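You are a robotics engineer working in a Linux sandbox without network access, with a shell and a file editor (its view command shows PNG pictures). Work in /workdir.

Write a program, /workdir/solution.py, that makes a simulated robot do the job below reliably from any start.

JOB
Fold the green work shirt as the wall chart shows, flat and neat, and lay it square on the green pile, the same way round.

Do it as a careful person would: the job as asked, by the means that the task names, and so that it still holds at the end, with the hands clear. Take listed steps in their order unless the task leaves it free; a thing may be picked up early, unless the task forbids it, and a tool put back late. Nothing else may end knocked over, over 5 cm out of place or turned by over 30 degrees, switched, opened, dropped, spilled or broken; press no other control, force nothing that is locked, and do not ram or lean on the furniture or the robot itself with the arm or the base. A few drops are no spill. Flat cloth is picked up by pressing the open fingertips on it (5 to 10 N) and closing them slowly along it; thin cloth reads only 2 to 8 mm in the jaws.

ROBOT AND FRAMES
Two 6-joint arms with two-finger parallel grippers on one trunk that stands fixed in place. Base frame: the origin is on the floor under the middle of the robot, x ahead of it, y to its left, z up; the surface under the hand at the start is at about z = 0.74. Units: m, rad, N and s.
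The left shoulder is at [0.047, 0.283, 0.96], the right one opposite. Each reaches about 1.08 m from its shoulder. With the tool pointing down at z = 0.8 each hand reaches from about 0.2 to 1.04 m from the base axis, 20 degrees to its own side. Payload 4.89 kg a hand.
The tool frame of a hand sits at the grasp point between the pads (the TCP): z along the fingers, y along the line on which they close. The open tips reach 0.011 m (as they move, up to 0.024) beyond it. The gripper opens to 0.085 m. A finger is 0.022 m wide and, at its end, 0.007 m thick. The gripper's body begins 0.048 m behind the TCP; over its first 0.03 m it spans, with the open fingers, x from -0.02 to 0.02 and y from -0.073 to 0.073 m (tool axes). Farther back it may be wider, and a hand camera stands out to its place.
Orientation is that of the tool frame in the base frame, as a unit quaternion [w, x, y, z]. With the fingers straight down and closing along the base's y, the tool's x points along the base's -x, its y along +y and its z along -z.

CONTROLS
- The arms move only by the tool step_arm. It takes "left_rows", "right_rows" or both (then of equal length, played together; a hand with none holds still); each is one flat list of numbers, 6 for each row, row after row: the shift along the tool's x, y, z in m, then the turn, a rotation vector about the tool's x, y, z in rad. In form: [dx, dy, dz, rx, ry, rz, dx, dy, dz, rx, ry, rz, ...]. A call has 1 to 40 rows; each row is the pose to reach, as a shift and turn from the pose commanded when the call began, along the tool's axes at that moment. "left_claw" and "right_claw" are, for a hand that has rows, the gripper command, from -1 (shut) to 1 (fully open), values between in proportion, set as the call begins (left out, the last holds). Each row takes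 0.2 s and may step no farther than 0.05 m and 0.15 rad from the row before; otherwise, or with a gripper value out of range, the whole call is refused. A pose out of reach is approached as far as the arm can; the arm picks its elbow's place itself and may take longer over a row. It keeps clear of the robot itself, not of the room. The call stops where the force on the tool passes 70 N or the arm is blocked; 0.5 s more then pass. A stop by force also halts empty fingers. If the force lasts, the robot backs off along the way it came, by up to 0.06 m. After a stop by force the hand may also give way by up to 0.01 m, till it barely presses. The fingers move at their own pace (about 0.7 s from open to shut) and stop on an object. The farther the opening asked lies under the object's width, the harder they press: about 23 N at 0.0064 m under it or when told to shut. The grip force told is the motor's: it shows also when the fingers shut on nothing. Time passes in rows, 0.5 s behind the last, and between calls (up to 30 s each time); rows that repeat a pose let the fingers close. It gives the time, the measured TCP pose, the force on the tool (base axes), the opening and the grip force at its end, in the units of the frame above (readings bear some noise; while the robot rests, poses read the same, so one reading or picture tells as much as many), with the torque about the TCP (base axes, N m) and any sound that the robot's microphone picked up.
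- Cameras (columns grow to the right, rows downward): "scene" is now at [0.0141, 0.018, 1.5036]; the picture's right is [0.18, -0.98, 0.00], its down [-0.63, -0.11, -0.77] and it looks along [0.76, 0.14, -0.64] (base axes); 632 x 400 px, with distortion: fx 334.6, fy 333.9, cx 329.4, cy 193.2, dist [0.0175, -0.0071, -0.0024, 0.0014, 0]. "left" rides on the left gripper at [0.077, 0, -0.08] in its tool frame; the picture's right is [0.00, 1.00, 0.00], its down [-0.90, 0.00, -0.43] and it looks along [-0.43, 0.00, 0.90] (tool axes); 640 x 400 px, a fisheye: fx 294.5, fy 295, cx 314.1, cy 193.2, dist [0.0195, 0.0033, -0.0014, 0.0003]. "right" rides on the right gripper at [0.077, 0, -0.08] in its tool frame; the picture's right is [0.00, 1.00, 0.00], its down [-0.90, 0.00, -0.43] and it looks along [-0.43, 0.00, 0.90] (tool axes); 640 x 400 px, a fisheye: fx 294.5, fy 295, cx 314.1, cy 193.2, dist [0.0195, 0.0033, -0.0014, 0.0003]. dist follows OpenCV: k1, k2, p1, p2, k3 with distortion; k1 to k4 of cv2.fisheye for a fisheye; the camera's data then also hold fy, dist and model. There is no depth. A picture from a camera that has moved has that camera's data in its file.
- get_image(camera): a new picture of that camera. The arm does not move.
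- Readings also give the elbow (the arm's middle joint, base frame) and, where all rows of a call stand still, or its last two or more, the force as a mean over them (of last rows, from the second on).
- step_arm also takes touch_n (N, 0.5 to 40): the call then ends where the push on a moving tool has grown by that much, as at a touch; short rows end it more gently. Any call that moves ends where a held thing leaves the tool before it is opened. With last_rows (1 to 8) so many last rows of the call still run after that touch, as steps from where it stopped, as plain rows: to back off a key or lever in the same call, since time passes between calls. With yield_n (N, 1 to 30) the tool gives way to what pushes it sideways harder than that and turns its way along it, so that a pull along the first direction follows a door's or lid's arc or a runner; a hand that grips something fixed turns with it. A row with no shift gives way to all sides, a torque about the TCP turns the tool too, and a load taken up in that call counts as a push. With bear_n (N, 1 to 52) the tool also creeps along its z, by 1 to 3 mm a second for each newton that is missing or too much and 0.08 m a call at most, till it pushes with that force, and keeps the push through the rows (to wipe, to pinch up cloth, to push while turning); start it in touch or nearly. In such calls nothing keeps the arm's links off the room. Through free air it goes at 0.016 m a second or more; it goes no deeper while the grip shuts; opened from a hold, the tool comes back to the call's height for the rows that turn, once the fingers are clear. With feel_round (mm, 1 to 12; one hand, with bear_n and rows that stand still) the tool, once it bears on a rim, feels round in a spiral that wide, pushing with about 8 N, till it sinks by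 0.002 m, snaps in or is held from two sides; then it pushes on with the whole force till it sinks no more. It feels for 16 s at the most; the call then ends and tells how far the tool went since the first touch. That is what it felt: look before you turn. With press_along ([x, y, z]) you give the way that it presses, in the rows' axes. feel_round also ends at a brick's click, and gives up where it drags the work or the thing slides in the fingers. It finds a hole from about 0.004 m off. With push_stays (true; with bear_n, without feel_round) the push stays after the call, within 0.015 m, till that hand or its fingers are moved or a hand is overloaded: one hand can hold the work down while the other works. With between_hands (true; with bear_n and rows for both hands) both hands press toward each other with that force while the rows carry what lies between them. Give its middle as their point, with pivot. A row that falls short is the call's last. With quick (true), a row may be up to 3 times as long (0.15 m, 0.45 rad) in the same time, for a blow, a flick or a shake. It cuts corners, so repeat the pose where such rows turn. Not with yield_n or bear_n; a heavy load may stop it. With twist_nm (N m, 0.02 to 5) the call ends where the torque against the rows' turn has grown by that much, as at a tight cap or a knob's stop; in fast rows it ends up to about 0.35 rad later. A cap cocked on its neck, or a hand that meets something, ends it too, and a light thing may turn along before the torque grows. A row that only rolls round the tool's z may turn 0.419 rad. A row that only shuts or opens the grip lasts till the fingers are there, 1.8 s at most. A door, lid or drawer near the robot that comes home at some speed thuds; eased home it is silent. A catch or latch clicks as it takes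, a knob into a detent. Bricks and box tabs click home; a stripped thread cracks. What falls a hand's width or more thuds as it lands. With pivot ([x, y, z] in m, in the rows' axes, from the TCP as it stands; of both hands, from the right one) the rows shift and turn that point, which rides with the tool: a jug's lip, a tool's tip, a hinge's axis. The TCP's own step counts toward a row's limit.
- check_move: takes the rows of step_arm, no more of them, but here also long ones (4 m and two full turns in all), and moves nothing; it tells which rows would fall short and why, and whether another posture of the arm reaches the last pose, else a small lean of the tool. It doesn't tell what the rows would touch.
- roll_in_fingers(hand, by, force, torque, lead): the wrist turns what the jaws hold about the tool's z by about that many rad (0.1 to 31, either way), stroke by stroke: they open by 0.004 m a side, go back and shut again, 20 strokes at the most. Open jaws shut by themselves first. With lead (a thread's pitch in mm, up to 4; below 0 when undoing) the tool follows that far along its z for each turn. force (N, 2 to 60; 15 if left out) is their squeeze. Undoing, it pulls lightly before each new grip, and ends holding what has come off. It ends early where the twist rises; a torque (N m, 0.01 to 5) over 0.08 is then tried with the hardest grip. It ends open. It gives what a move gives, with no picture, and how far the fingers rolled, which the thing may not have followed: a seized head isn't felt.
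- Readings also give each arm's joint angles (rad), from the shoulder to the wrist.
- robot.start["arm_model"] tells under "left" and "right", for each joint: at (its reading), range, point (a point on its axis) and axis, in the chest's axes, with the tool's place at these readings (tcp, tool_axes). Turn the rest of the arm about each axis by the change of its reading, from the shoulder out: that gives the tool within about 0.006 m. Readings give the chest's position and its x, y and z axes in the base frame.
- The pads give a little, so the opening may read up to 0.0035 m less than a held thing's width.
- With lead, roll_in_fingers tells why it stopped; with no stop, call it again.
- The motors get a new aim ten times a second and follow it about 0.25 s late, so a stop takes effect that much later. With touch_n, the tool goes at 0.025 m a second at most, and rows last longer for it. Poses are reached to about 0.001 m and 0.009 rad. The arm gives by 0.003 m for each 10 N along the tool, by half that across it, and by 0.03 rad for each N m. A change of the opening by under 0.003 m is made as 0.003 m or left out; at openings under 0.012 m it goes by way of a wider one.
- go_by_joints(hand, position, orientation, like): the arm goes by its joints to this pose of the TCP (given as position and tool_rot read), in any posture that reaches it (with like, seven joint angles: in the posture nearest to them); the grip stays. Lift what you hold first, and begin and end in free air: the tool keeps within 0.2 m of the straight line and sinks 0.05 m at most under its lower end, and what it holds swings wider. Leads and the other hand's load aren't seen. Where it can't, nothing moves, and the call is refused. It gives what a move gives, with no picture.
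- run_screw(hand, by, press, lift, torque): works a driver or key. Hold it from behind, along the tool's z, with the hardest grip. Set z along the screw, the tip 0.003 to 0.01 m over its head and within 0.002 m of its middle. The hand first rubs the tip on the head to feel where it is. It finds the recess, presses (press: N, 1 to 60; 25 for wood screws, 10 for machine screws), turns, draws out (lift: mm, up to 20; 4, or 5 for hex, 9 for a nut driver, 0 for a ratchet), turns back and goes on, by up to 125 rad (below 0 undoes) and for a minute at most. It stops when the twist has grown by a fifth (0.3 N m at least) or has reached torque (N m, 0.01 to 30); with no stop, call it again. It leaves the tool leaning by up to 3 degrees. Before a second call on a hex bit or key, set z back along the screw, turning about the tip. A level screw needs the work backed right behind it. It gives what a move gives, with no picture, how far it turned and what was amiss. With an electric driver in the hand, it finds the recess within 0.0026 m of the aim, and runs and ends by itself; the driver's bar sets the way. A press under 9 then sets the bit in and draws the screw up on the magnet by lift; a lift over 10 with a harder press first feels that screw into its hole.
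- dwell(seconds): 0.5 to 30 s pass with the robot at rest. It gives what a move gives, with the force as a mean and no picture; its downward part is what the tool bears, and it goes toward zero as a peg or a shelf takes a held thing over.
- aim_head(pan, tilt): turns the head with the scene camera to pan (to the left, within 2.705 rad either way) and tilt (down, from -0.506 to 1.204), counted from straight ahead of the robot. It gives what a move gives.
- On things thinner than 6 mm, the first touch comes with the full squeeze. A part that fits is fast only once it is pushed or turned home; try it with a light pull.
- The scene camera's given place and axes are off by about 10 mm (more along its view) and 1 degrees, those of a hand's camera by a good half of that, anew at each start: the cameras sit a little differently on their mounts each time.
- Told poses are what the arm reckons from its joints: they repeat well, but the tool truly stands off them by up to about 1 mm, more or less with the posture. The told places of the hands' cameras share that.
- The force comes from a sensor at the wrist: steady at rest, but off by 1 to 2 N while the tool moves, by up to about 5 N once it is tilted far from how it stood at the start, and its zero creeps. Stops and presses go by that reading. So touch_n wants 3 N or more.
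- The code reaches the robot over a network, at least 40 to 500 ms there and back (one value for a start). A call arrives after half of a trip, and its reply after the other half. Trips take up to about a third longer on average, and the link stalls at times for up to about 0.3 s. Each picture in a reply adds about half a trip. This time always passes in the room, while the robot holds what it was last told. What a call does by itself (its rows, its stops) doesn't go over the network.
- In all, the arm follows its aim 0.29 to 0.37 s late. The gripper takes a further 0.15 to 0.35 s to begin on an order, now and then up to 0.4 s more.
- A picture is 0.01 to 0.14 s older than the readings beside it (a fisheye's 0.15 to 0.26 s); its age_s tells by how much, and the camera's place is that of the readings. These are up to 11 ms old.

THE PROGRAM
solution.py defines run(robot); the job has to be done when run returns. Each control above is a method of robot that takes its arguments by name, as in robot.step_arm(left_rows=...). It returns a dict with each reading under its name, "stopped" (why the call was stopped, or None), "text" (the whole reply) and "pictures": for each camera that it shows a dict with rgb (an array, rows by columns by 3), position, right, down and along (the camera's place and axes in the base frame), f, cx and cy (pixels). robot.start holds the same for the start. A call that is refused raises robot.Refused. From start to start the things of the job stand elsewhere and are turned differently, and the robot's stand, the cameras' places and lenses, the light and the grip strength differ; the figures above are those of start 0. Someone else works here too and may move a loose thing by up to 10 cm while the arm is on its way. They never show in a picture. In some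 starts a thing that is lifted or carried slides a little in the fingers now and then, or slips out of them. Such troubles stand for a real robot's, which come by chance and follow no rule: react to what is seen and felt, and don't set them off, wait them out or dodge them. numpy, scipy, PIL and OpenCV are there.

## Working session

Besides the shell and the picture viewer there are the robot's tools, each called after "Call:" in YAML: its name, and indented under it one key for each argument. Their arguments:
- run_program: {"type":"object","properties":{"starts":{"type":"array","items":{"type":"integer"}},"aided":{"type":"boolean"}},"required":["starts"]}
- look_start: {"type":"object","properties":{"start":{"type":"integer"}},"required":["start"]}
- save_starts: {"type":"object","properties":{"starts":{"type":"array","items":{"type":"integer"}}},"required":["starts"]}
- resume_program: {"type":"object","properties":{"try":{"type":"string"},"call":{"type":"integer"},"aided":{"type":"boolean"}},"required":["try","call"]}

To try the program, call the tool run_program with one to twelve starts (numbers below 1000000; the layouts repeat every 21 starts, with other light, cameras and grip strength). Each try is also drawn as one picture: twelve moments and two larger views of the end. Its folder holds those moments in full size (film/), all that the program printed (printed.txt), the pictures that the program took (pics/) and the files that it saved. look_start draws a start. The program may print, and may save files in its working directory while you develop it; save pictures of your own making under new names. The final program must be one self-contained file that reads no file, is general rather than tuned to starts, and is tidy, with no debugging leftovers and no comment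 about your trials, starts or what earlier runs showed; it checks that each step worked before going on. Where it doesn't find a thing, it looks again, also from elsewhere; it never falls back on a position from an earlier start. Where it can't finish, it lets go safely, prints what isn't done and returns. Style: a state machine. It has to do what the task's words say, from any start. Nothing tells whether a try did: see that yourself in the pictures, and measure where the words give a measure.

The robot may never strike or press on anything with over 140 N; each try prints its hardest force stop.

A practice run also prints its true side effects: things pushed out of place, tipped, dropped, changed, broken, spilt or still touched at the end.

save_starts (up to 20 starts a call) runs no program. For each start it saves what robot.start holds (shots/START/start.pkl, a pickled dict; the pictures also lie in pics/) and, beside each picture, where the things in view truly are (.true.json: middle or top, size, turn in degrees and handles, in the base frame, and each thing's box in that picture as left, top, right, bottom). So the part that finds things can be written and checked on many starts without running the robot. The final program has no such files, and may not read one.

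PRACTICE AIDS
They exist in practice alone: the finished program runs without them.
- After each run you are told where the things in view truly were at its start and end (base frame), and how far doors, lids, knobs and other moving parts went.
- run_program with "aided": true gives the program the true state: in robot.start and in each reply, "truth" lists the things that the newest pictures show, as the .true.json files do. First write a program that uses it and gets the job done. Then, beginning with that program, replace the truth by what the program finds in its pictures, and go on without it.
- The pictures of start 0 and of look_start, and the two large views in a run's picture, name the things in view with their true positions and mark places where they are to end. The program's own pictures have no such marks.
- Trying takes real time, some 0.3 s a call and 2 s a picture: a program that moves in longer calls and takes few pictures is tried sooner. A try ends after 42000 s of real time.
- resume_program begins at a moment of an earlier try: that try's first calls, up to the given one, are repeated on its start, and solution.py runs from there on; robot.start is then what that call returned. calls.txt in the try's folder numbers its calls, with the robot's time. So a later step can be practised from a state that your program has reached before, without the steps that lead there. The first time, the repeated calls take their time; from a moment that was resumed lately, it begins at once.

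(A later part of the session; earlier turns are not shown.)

View /workdir/pics/a.png

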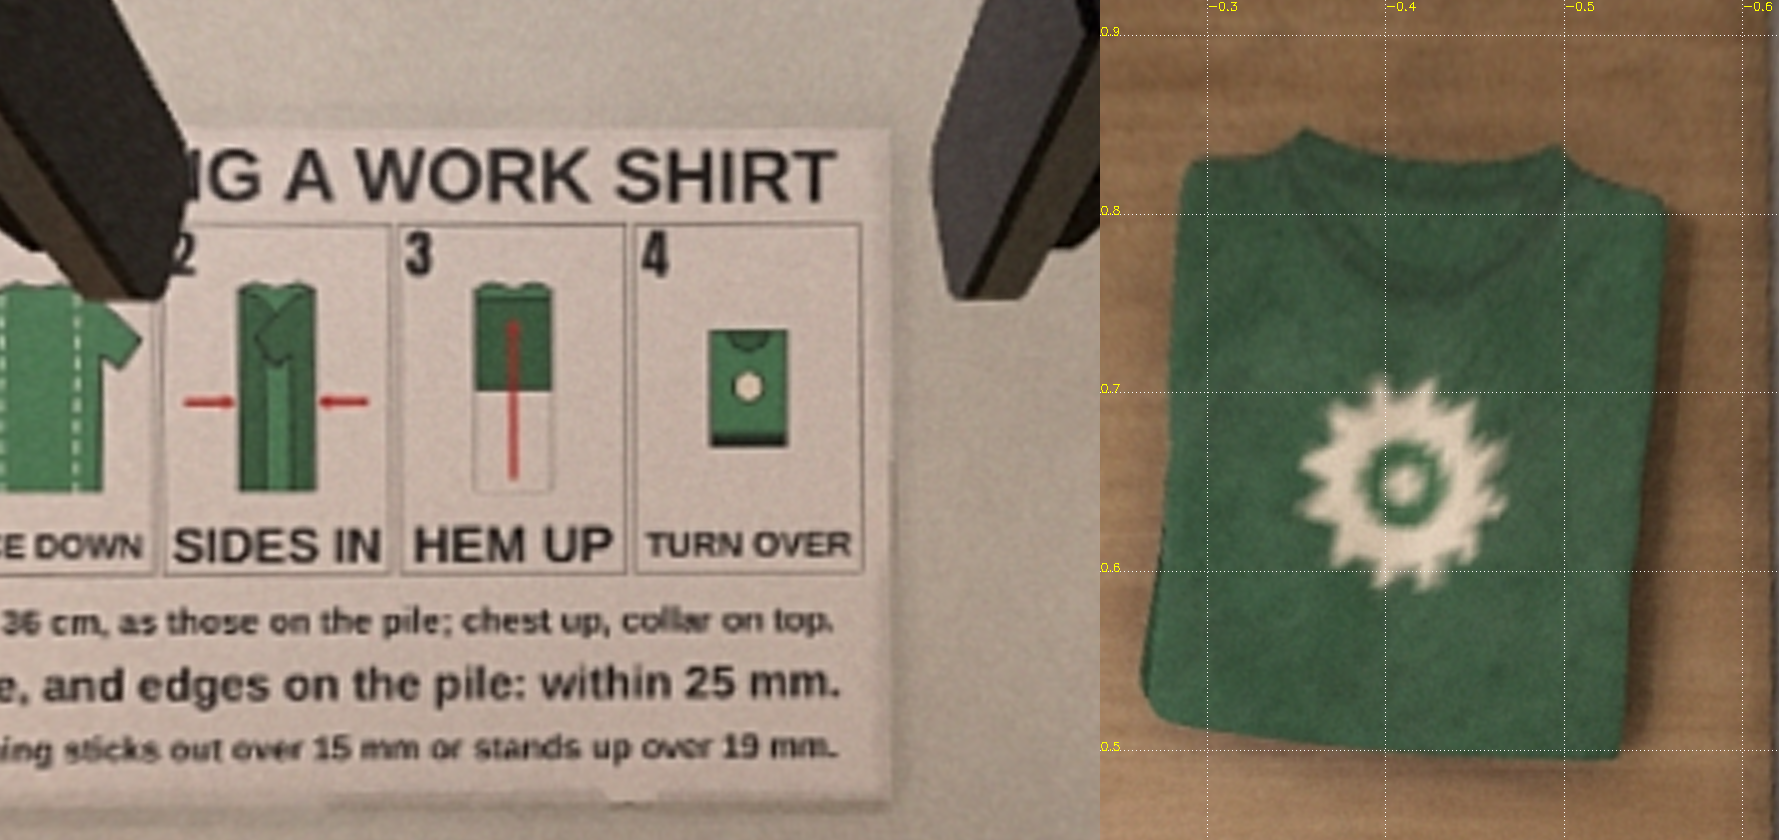

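View /workdir/pics/b.png

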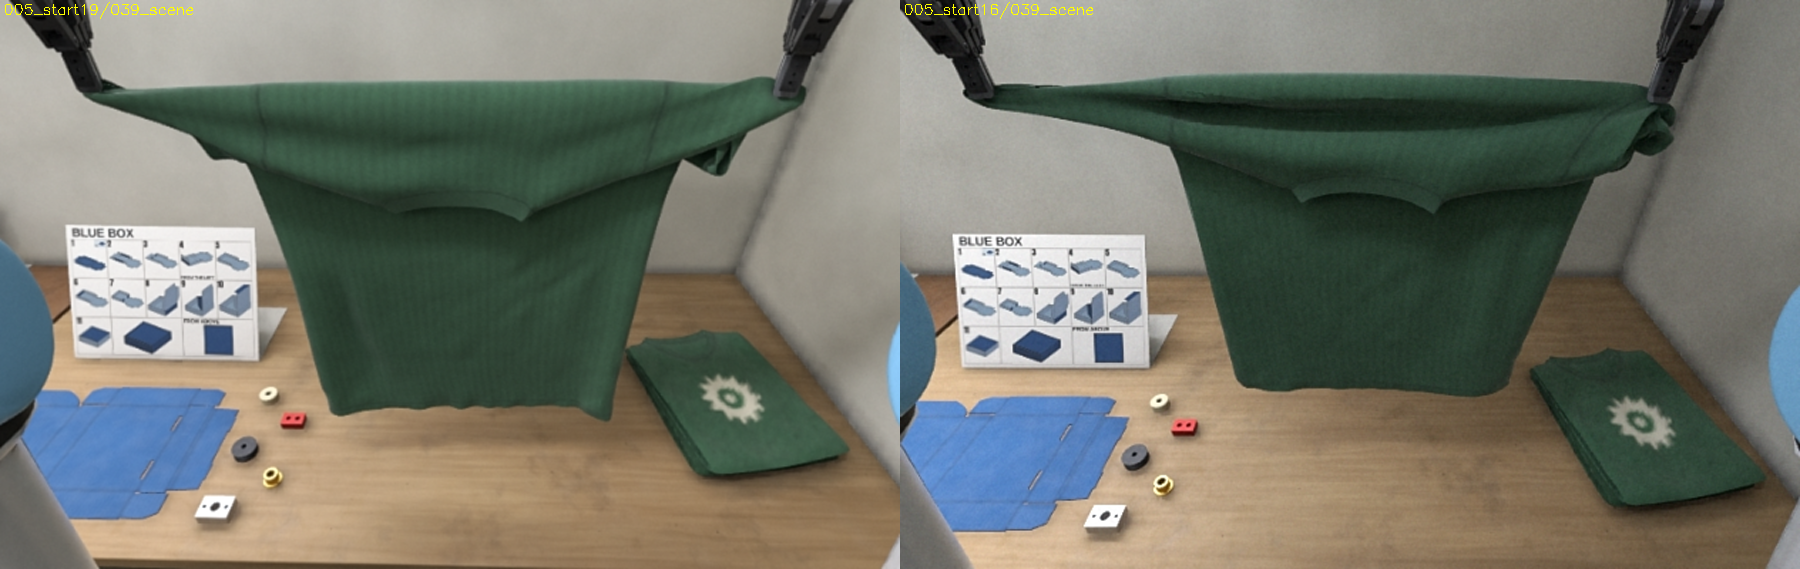

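```bash
cd /workdir; ls; ls dev runs pics | head -150; wc -l dev/*.py
```

```text
dev
pics
runs
shots
solution.py
start0
dev:
base0.py
e1.py
e2.py
e3.py
fake0.py
kin0.py
mont.py
o1.py
short.py
short2.py
t.py
util.py
vis0.py

pics:
a.png
b.png
c.png
chart.png
m0.png
m1.png

runs:
003_start0
004_start13
004_start15
004_start3
005_start0
005_start10
005_start13
005_start14
005_start15
005_start16
005_start19
005_start3
005_start4
005_start5
005_start6
005_start7
   58 dev/base0.py
   20 dev/e1.py
   65 dev/e2.py
   85 dev/e3.py
   30 dev/fake0.py
   33 dev/kin0.py
   11 dev/mont.py
   18 dev/o1.py
    8 dev/short.py
   22 dev/short2.py
   99 dev/t.py
   31 dev/util.py
   26 dev/vis0.py
  506 total
```

```bash
cd /workdir/dev; cat base0.py kin0.py vis0.py util.py mont.py
```

```text
import time, pickle, json
import numpy as np, cv2
from scipy.spatial.transform import Rotation as Rot, Slerp

DOWN = np.diag([-1., 1., -1.])
HANDS = ('left', 'right')

def rotv(v): return Rot.from_rotvec(v).as_matrix()
def down(yaw=0.): return rotv([0, 0, yaw]) @ DOWN
def unit(v): v = np.asarray(v, float); return v / (np.linalg.norm(v) + 1e-12)

class Bot:
    def __init__(s, robot):
        s.r = robot; s.last = robot.start; s.n = 0; s.t0 = time.time()
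    def pose(s, h):
        q = s.last[h + '_tool_rot']
        return np.array(s.last[h + '_position'], float), Rot.from_quat([q[1], q[2], q[3], q[0]]).as_matrix()
    def log(s, tag=''):
        r = s.last
        with open('log.txt', 'a') as f:
            print(tag, 't=%.1f' % r['time'], 'wall=%.0f' % (time.time() - s.t0), r.get('stopped'), *[f"\n   {h} {r[h+'_position']} F{r[h+'_wrist_force']} w{r[h+'_gripper_width']} ff{r[h+'_finger_force']}" for h in HANDS], file=f)
            for t in r.get('truth') or []:
                if 'work shirt' in t['name']: print('   ', t, file=f); s.tr = t
    def path(s, paths, claws={}, step=0.04, turn=0.12, hold=0, **kw):
        """paths: hand -> list of (p, R) waypoints"""
        cur = {h: s.pose(h) for h in paths}
        seq = {h: [] for h in paths}
        prev = dict(cur)
        for i in range(len(next(iter(paths.values())))):
            n = 1
            for h in paths:
                p, R = paths[h][i]
                n = max(n, int(np.ceil(np.linalg.norm(p - prev[h][0]) / step)), int(np.ceil(Rot.from_matrix(prev[h][1].T @ R).magnitude() / turn)))
            for h in paths:
                p, R = paths[h][i]; p = np.array(p, float); p0, R0 = prev[h]
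                rv = Rot.from_matrix(R0.T @ R).as_rotvec()
                for k in range(1, n + 1): seq[h].append((p0 + (p - p0) * k / n, R0 @ rotv(rv * k / n)))
                prev[h] = (p, R)
        for h in paths: seq[h] += [seq[h][-1]] * hold
        N = len(next(iter(seq.values())))
        for a in range(0, N, 40):
            args = dict(kw)
            for h in paths:
                p0, R0 = cur[h]; rows = []
                for p, R in seq[h][a:a + 40]:
                    rows += list(R0.T @ (p - p0)) + list(Rot.from_matrix(R0.T @ R).as_rotvec())
                args[h + '_rows'] = [float(x) for x in rows]
                if h in claws: args[h + '_claw'] = claws[h]
                cur[h] = seq[h][min(a + 39, N - 1)]
            s.last = s.r.step_arm(**args)
            if s.last['stopped']: break
        return s.last
    def go(s, h, p, R=None, claw=None, **kw):
        return s.path({h: [(np.array(p, float), s.pose(h)[1] if R is None else R)]}, {} if claw is None else {h: claw}, **kw)
    def claw(s, h, c, n=4, **kw):
        s.last = s.r.step_arm(**{h + '_rows': [0.] * 6 * n, h + '_claw': c}, **kw); return s.last
    def pic(s, c):
        r = s.r.get_image(camera=c); s.last = {**s.last, **r}; return r['pictures'][c]
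SIDE = {'left': 1., 'right': -1.}
UPPER, FORE, WRIST, TOOL, OFFSET = 0.425, 0.392, 0.100, 0.242, 0.134
def base_of(h): return np.array([0.06, 0.42 * SIDE[h], 0.96])
def ik(h, p, R):
    """returns (q0,q1,q3,q4,q5,q6), stretch"""
    s = SIDE[h]; z = R[:, 2]
    w = np.asarray(p) - TOOL * z - base_of(h)
    rho = np.hypot(w[0], w[1])
    if rho < OFFSET + 1e-3: return None, 9.
    r = np.sqrt(rho ** 2 - OFFSET ** 2)
    az = np.arctan2(w[1], w[0]) + s * np.arctan2(OFFSET, r)
    er = np.array([np.cos(az), np.sin(az), 0]); el = np.array([-er[1], er[0], 0])
    th = np.arctan2(z @ er, -z[2])
    if th < -2.2: th += 2 * np.pi
    q5 = np.arccos(np.clip(-s * (z @ el), -1, 1))
    a, b = r - WRIST * np.cos(th), w[2] - WRIST * np.sin(th)
    d = np.hypot(a, b)
    q3 = np.arccos(np.clip((d * d - UPPER ** 2 - FORE ** 2) / (2 * UPPER * FORE), -1, 1))
    q1 = np.arctan2(a, b) - np.arctan2(FORE * np.sin(q3), UPPER + FORE * np.cos(q3))
    e5 = er * np.cos(th) + np.array([0, 0, np.sin(th)])
    x0 = -e5; y0 = np.cross(z, x0)
    q6 = -s * np.arctan2(R[:, 0] @ y0, R[:, 0] @ x0)
    return np.array([-s * az, q1, q3, th + q1 + q3, q5, q6]), d
def radial(h, p):
    v = np.asarray(p, float)[:2] - base_of(h)[:2]; return np.arctan2(v[1], v[0])
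def tilted(h, p, tilt, yaw):
    a = radial(h, p)
    return rotv(np.array([np.sin(a), -np.cos(a), 0]) * tilt) @ down(yaw)
def easy(h, p, yaw, least=0., lim=0.785):
    for t in np.arange(least, 2.1, 0.05):
        R = tilted(h, p, t, yaw)
        if ik(h, p, R)[1] < lim: return R
    return min((tilted(h, p, t, yaw) for t in np.arange(least, 2.1, 0.05)), key=lambda R: ik(h, p, R)[1])
def project(c, P):
    d = P - c['position']
    x, y, z = d @ c['right'], d @ c['down'], d @ c['along']
    k = c['dist']
    if c['model'] == 'fisheye':
        r = np.hypot(x, y) + 1e-12; th = np.arctan2(r, z); t2 = th*th
        s = th * (1 + t2*(k[0] + t2*(k[1] + t2*(k[2] + t2*k[3])))) / r
        u, v = x*s, y*s; ok = th < 1.15
    else:
        ok = z > 1e-3; z = np.maximum(z, 1e-3); x = x/z; y = y/z; r2 = x*x + y*y
        ok &= r2 < 2.2
        s = 1 + r2*(k[0] + r2*(k[1] + r2*k[4]))
        u = x*s + 2*k[2]*x*y + k[3]*(r2 + 2*x*x); v = y*s + k[2]*(r2 + 2*y*y) + 2*k[3]*x*y
    return np.where(ok, u*c['f'] + c['cx'], -1), np.where(ok, v*c['fy'] + c['cy'], -1)
def green(rgb):
    f = cv2.GaussianBlur(rgb, (0, 0), 0.8).astype('f4') + 2
    return (f[..., 1] > 1.15 * f[..., 0]) & (f[..., 1] > 1.05 * f[..., 2])
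def green_points(c, x0, x1, y0, y1, z=0.745, res=0.003):
    X, Y = np.meshgrid(np.arange(x0, x1, res), np.arange(y0, y1, res), indexing='ij')
    u, v = project(c, np.dstack([X, Y, X*0 + z]))
    m = cv2.remap(green(c['rgb']).astype('u1'), u.astype('f4'), v.astype('f4'), cv2.INTER_NEAREST)
    m = cv2.morphologyEx(m, cv2.MORPH_OPEN, np.ones((3, 3), 'u1'))
    n, lab, st, _ = cv2.connectedComponentsWithStats(m)
    if n < 2: return np.zeros((0, 2))
    k = lab == 1 + np.argmax(st[1:, 4])
    return np.c_[X[k], Y[k]]
import json, pickle, numpy as np, cv2
def load(path):
    c = json.load(open(path + '.json'))
    for k in ('position','right','down','along','dist'): c[k] = np.array(c[k], float)
    c['rgb'] = cv2.imread(path + '.png')[:, :, ::-1].copy()
    return c
def project(c, P):
    d = P - c['position']
    x, y, z = d @ c['right'], d @ c['down'], d @ c['along']
    k = c['dist']
    if c['model'] == 'fisheye':
        r = np.hypot(x, y) + 1e-12; th = np.arctan2(r, z); t2 = th*th
        s = th * (1 + t2*(k[0] + t2*(k[1] + t2*(k[2] + t2*k[3])))) / r
        u, v = x*s, y*s; ok = th < 1.15
    else:
        ok = z > 1e-3; z = np.maximum(z, 1e-3); x = x/z; y = y/z; r2 = x*x + y*y
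        ok &= r2 < 2.2
        s = 1 + r2*(k[0] + r2*(k[1] + r2*k[4]))
        u = x*s + 2*k[2]*x*y + k[3]*(r2 + 2*x*x); v = y*s + k[2]*(r2 + 2*y*y) + 2*k[3]*x*y
    return np.where(ok, u*c['f'] + c['cx'], -1), np.where(ok, v*c['fy'] + c['cy'], -1)
def ortho(c, x0=0.1, x1=1.3, y0=-1.05, y1=0.75, res=0.002, z=0.74):
    X, Y = np.meshgrid(np.arange(x1, x0, -res), np.arange(y1, y0, -res), indexing='ij')
    u, v = project(c, np.dstack([X, Y, X*0 + z]))
    return cv2.remap(c['rgb'], u.astype('f4'), v.astype('f4'), cv2.INTER_CUBIC)
def grid(im, x0=0.1, x1=1.3, y0=-1.05, y1=0.75, res=0.002):
    for x in np.arange(np.ceil(x0*10), x1*10)/10:
        r = int((x1-x)/res); im[r:r+1, ::4] = 255; cv2.putText(im, '%.1f' % x, (0, r), 0, .4, (255,255,0))
    for y in np.arange(np.ceil(y0*10), y1*10)/10:
        r = int((y1-y)/res); im[::4, r:r+1] = 255; cv2.putText(im, '%.1f' % y, (r, 10), 0, .4, (255,255,0))
    return im
def save(n, im): cv2.imwrite('/workdir/pics/%s.png' % n, np.ascontiguousarray(im[:, :, ::-1]))
import sys,glob,cv2,numpy as np,os
def mont(files,out,cols=3,w=632):
    ims=[]
    for f in files:
        im=cv2.resize(cv2.imread(f),(w,w*400//632),interpolation=cv2.INTER_AREA if w<632 else cv2.INTER_CUBIC)
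        if 'left' in os.path.basename(f) or 'right' in os.path.basename(f): im=im[::-1,::-1].copy()
        cv2.putText(im,'/'.join([f.split('/')[-3],f.split('/')[-1][:-4]]),(3,14),0,.5,(0,255,255),1); ims.append(im)
    while len(ims)%cols: ims.append(ims[0]*0)
    cv2.imwrite(out,np.vstack([np.hstack(ims[i:i+cols]) for i in range(0,len(ims),cols)]))
if __name__=='__main__':
    mont(sys.argv[4:],sys.argv[1],int(sys.argv[2]),int(sys.argv[3]))
```

```bash
cd /workdir/dev; cat e3.py fake0.py
```

```text
def near_yaw(y, ref):
    return (y - ref + np.pi / 2) % np.pi - np.pi / 2 + ref
def V(*a): return np.array(a, float)
def pinch(b, tg, g):
    op = 0.03 if g == 3 else 0.045
    R = {h: easy(h, [xy[0], xy[1], 0.77], yaw, lim=0.805) for h, (xy, yaw) in tg.items()}
    z = 0.7665 if g == 0 else 0.7645 + (0.001 if g == 3 else 0)
    b.path({h: [(V(*xy, 0.86), R[h]), (V(*xy, 0.79), R[h]), (V(*xy, 0.772), R[h]), (V(*xy, z), R[h])] for h, (xy, _) in tg.items()}, {h: op / 0.0425 - 1 for h in tg}, step=0.09, turn=0.3, quick=True); b.log('at')
    if g == 0:
        b.last = b.r.step_arm(**{h + '_rows': [0.] * 6 for h in tg}, **{h + '_claw': -1 for h in tg}, bear_n=7)
    else:
        a = {}
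        for h in tg:
            dz = np.clip((b.last[h + '_wrist_force'][2] - 7) * 0.0003, -0.002, 0.006)
            a[h + '_rows'] = [float(x) for k in range(5) for x in list(R[h].T @ V(0, 0, dz + 0.0005 * k)) + [0, 0, 0]]
            a[h + '_claw'] = -0.97 if g == 2 else -1
        b.last = b.r.step_arm(**a)
    b.log('shut')
def inward(P, p):
    near = P[np.linalg.norm(P - p, axis=1) < 0.06]
    return unit(near.mean(0) - p) if len(near) > 5 else V(1, 0)
def ok(b, hs):
    return not b.last['stopped'] and all(b.last[h + '_gripper_width'] > 0.0005 for h in hs)
def run(robot):
    b = Bot(robot); b.log('start %f' % time.time())
    T = {t['name']: t for t in robot.start['truth']}
    xf, yp = T['red clamp']['centre'][0] - 0.26, T['red clamp']['centre'][1] - 0.021
    yc = yp - 0.32; t = b.tr
    g = {.707: 0, .698: 1, .615: 2, .572: 3, .642: 0, .591: 1, .555: 2, .682: 3, .648: 0, .67: 1, .71: 2, .722: 3}[t['centre'][0]]
    shut = -0.97 if g == 2 else -1
    x0 = max(xf + 0.08, 0.34); X = xf + 0.3
    b.last = robot.aim_head(pan=0., tilt=0.6)
    wait = {h: (V(X - 0.03, yc + SIDE[h] * 0.3, 1.1), DOWN) for h in HANDS}
    c = V(*t['centre'][:2]); p = V(*t['neck'][:2]); d = unit(c - p); p = p + 0.015 * d
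    b.path({'right': [wait['right']], 'left': [(V(*p, 1.0), easy('left', V(*p, 1.0), 0))]})
    b.pic('left')
    pinch(b, {'left': (p, near_yaw(np.arctan2(d[1], d[0]), 0))}, g)
    h, o = 'left', 'right'
    p0 = b.pose(h)[0]; top = V(X, yc - 0.13, 1.45); L = 0.6
    p1 = V(X, top[1], 0.74 + L + 0.04); p2 = p1 + [0, 0.3, -0.26]
    b.path({h: [(p0 + [0, 0, .1], b.pose(h)[1]), (top, easy(h, top, 0, .5))]}, {h: shut}, step=0.08, turn=0.25, quick=True, hold=2); b.log('lifted')
    if not ok(b, [h]): return print('lost 1')
    b.path({h: [(p1, easy(h, p1, 0, 0.5)), (p2, easy(h, p2, 0, 0.5))]}, step=0.05, turn=0.15)
    P = green_points(b.pic(o), X - .25, X + .25, yc - 0.24, yc + 0.27); b.log('tail')
    tip = P[P[:, 1] < P[:, 1].min() + 0.006].mean(0); d = inward(P, tip)
    pinch(b, {o: (tip + 0.022 * d, near_yaw(np.arctan2(d[1], d[0]), 0.7))}, g)
    w = 0.265
    e = {k: V(x0 + .1, yc + SIDE[k] * w, 1.3) for k in HANDS}
    b.path({k: [(b.pose(k)[0] * 0.7 + e[k] * 0.3, b.pose(k)[1]), (e[k], down(-SIDE[k] * 0.9))] for k in HANDS}, {k: shut for k in HANDS}, step=0.08, turn=0.25, quick=True, hold=2); b.log('spread')
    if not ok(b, HANDS): return print('lost 2')
    b.pic('scene'); b.log('spread')
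    b.path({k: [(V(x0, e[k][1], 1.22), down(-SIDE[k] * 0.9)), (V(x0 + .47, e[k][1], 0.8), down(-SIDE[k] * 0.9))] for k in HANDS}, step=0.05, turn=0.15); b.log('lay')
    b.claw(h, 0., 1)
    b.path({h: [(b.pose(h)[0] + [0, 0, .1], b.pose(h)[1]), (V(x0 + .17, yc + .1, 1.2), DOWN)]}, {h: 1}, step=0.1, turn=0.3, quick=True)
    P = green_points(b.pic(h), xf - .05, xf + .7, yc - 0.3, yc + 0.33); b.log('look')
    p = max((V(*q[:2]) for q in b.tr['own_corners'][:2]), key=lambda q: np.linalg.norm(q - b.pose(o)[0][:2])); d = inward(P, p)
    pinch(b, {h: (p + 0.022 * d, near_yaw(np.arctan2(d[1], d[0]), -0.5))}, g)
    w = 0.235
    e = {k: V(x0 + .1, yc + SIDE[k] * w, 1.58) for k in HANDS}
    b.path({k: [(b.pose(k)[0] + [0, 0, .2], b.pose(k)[1]), (e[k], easy(k, e[k], -SIDE[k] * 0.7, 0.5))] for k in HANDS}, {k: shut for k in HANDS}, step=0.08, turn=0.25, quick=True, hold=3); b.log('hem')
    if not ok(b, HANDS): return print('lost 3')
    b.pic('scene'); b.log('hem')
    b.path({k: [(V(x0 - .02, e[k][1], 1.5), easy(k, V(x0, e[k][1], 1.5), -SIDE[k] * 0.7, 0.3)), (V(0.97, e[k][1], 0.79), easy(k, V(0.97, e[k][1], 0.79), -SIDE[k] * 0.7))] for k in HANDS}, step=0.05, turn=0.15); b.log('lay')
    def release_and_look():
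        b.last = robot.step_arm(left_rows=[0.] * 6, right_rows=[0.] * 6, left_claw=0., right_claw=0.)
        e = {'left': V(min(xf + .32, .58), yc + .12, 1.29), 'right': V(xf + .22, yc - .24, 1.25)}
        b.path({k: [(b.pose(k)[0] + [-.03, 0, .1], b.pose(k)[1]), (e[k], DOWN)] for k in HANDS}, {k: 1 for k in HANDS}, step=0.1, turn=0.3, quick=True)
        b.pic('right'); c = b.pic('left'); b.log('look')
        return green_points(c, xf - .05, xf + .8, yc - 0.45, yc + 0.45)
    P = release_and_look()
    S = sorted((V(*q[:2]) for q in b.tr['own_corners'][2:]), key=lambda q: -q[1])
    tg = {}
    for k, p in zip(HANDS, S):
        d = inward(P, p); p = p + 0.022 * d
        if p[0] < xf + 0.01 or p[1] > yp - 0.015 or np.linalg.norm(S[0] - S[1]) < 0.2: return print('sleeve out of range', S)
        tg[k] = (p, near_yaw(np.arctan2(d[1], d[0]), -SIDE[k] * 0.5))
    pinch(b, tg, g)
    w = 0.36
    e = {k: V(x0 + .1, yc + 0.03 + SIDE[k] * w, 1.42) for k in HANDS}
    b.path({k: [(b.pose(k)[0] + [0, 0, .2], b.pose(k)[1]), (e[k], down(-SIDE[k] * 1.2))] for k in HANDS}, {k: shut for k in HANDS}, step=0.08, turn=0.25, quick=True, hold=3); b.log('sleeves')
    if not ok(b, HANDS): return print('lost 4')
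    b.pic('scene'); b.log('sleeves')
    b.path({k: [(V(x0 - .02, e[k][1], 1.4), down(-SIDE[k] * 1.2)), (V(x0 + .6, e[k][1], 0.8), easy(k, V(x0 + .6, e[k][1], 0.8), -SIDE[k] * 1.2))] for k in HANDS}, step=0.05, turn=0.15); b.log('lay')
    release_and_look()
    print('done')
import sys,pickle,json,copy
exec(open('/workdir/solution.py').read())
class Fake:
    Refused=Exception
    def __init__(s,n):
        s.start=pickle.load(open(f'/workdir/shots/{n}/start.pkl','rb'))
        s.start['truth']=json.load(open(f'/workdir/shots/{n}/pics/000_scene.true.json'))['things']
        s.st=copy.deepcopy(s.start)
        for t in s.st['truth']:
            if 'work' in t['name']: t['corners']=[[0,0,.85]]; c=[q for q in s.st['truth'] if q['name']=='red clamp'][0]['centre']; t['own_corners']=[[c[0]-.1,c[1]-.4,.85]]*2+[[c[0]-.1,c[1]-.1,.75],[c[0]-.1,c[1]-.6,.75]]
    def step_arm(s,**k):
        for h in HANDS:
            if h+'_rows' in k:
                rows=np.reshape(k[h+'_rows'],(-1,6)); q=s.st[h+'_tool_rot']; R=Rot.from_quat([q[1],q[2],q[3],q[0]]).as_matrix(); p=np.array(s.st[h+'_position'])
                m=3 if k.get('quick') else 1
                pr=np.zeros(6)
                for r in rows:
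                    assert np.linalg.norm(r[:3]-pr[:3])<=.05*m+1e-9, r
                    assert Rot.from_matrix(rotv(pr[3:]).T@rotv(r[3:])).magnitude()<=.15*m+1e-9
                    pr=r; P,RR=p+R@r[:3],R@rotv(r[3:]); qq,d=ik(h,P,RR)
                    if d>.81 or not .3<qq[4]<2.8 or abs(qq[5])>3: print('WARN',h,P.round(2),qq.round(2),d)
                s.st[h+'_position']=list(P.round(4)); x=Rot.from_matrix(RR).as_quat(); s.st[h+'_tool_rot']=[x[3],x[0],x[1],x[2]]
        s.st['time']+=.2*len(rows)+.8
        return dict(s.st)
    def aim_head(s,**k): return dict(s.st)
    def dwell(s,**k): return dict(s.st)
    def get_image(s,camera): s.st['time']+=.5; return dict(s.st)
gp=green_points
def green_points(c,x0,x1,y0,y1): return np.random.rand(3000,2)*[.1,.2]+[x0+.2,y0+.1]
for n in map(int,sys.argv[1:]): f=Fake(n); run(f); print(n,f.st['time'])
```

View /workdir/start0/pics/000_scene.png

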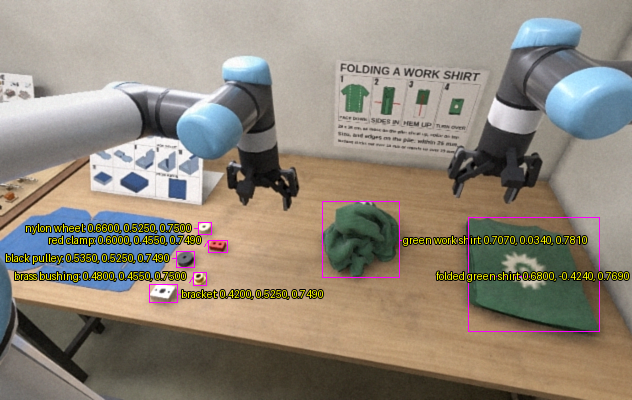

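View /workdir/pics/chart.png

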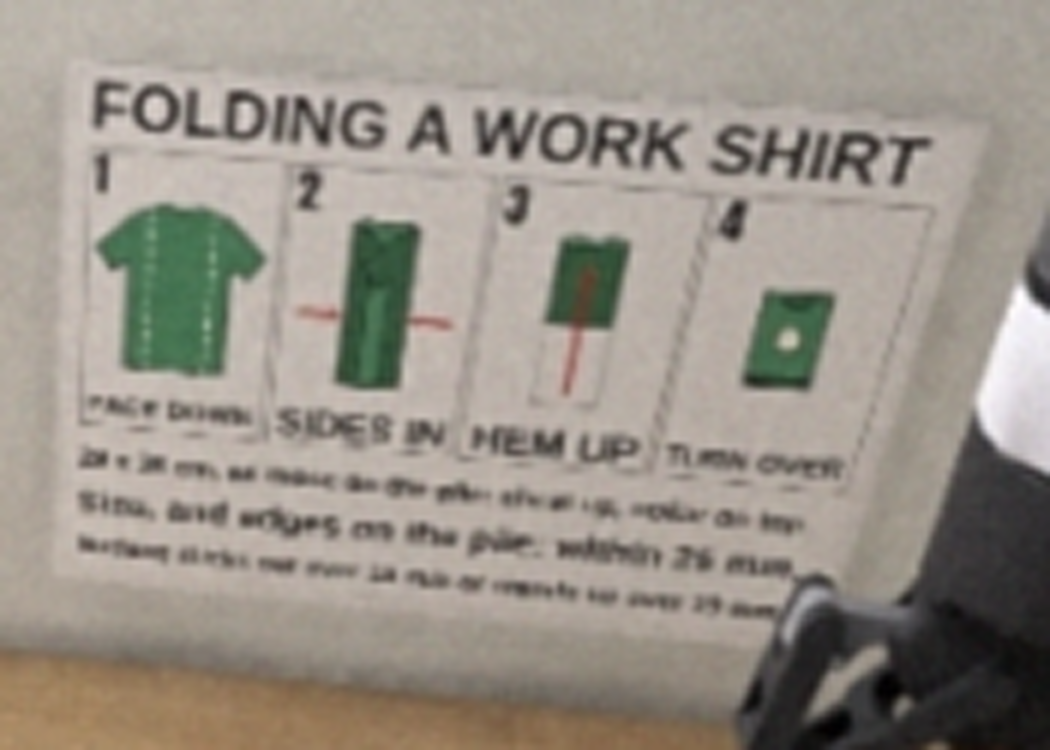

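```bash
cd /workdir; for d in runs/005*; do echo $d $(ls $d/pics/*.png | xargs -n1 basename | tr '\n' ' '); done; cat runs/005_start0/calls.txt | cut -c1-150
```

```text
runs/005_start0 000_left.png 000_right.png 000_scene.png 003_left.png 010_right.png 016_scene.png 021_left.png
runs/005_start10 000_left.png 000_right.png 000_scene.png 003_left.png 011_right.png 016_scene.png 021_left.png
runs/005_start13 000_left.png 000_right.png 000_scene.png 003_left.png 010_right.png
runs/005_start14 000_left.png 000_right.png 000_scene.png 004_left.png 010_right.png 016_scene.png 021_left.png 027_scene.png 033_right.png 034_left.png
runs/005_start15 000_left.png 000_right.png 000_scene.png 003_left.png 010_right.png 015_scene.png 020_left.png 026_scene.png 031_right.png 032_left.png
runs/005_start16 000_left.png 000_right.png 000_scene.png 003_left.png 011_right.png 016_scene.png 021_left.png 027_scene.png 032_right.png 033_left.png 039_scene.png 044_right.png 045_left.png
runs/005_start19 000_left.png 000_right.png 000_scene.png 003_left.png 010_right.png 016_scene.png 021_left.png 027_scene.png 033_right.png 034_left.png 039_scene.png 044_right.png 045_left.png
runs/005_start3 000_left.png 000_right.png 000_scene.png 003_left.png 010_right.png 016_scene.png 021_left.png 027_scene.png 032_right.png 033_left.png
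runs/005_start4 000_left.png 000_right.png 000_scene.png 003_left.png 011_right.png 016_scene.png 021_left.png
runs/005_start5 000_left.png 000_right.png 000_scene.png 003_left.png 010_right.png 016_scene.png 021_left.png
runs/005_start6 000_left.png 000_right.png 000_scene.png 003_left.png 010_right.png 016_scene.png 021_left.png 026_scene.png 032_right.png 033_left.png
runs/005_start7 000_left.png 000_right.png 000_scene.png 003_left.png 011_right.png 016_scene.png 021_left.png 026_scene.png 032_right.png 033_left.png
1 1.4 s aim_head
2 4.5 s step_arm
3 5.0 s get_image
4 7.5 s step_arm
5 10.0 s step_arm
6 13.6 s step_arm
7 16.7 s step_arm
8 17.2 s get_image
9 20.6 s step_arm
10 23.6 s step_arm
11 26.7 s step_arm
12 27.2 s get_image
13 31.8 s step_arm
14 34.4 s step_arm
15 36.8 s step_arm
16 37.3 s get_image
17 40.0 s step_arm
18 42.0 s step_arm
19 46.2 s step_arm
```

```bash
cd /workdir; python dev/mont.py pics/m0.png 3 632 runs/005_start16/pics/{003_left,011_right,016_scene,021_left,027_scene,033_left,039_scene,044_right,045_left}.png; python dev/mont.py pics/m1.png 3 632 runs/005_start{14/pics/027_scene,14/pics/034_left,15/pics/032_left,3/pics/027_scene,3/pics/033_left,6/pics/033_left,7/pics/033_left,19/pics/034_left,19/pics/045_left}.png
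```

```text
(no output)
```

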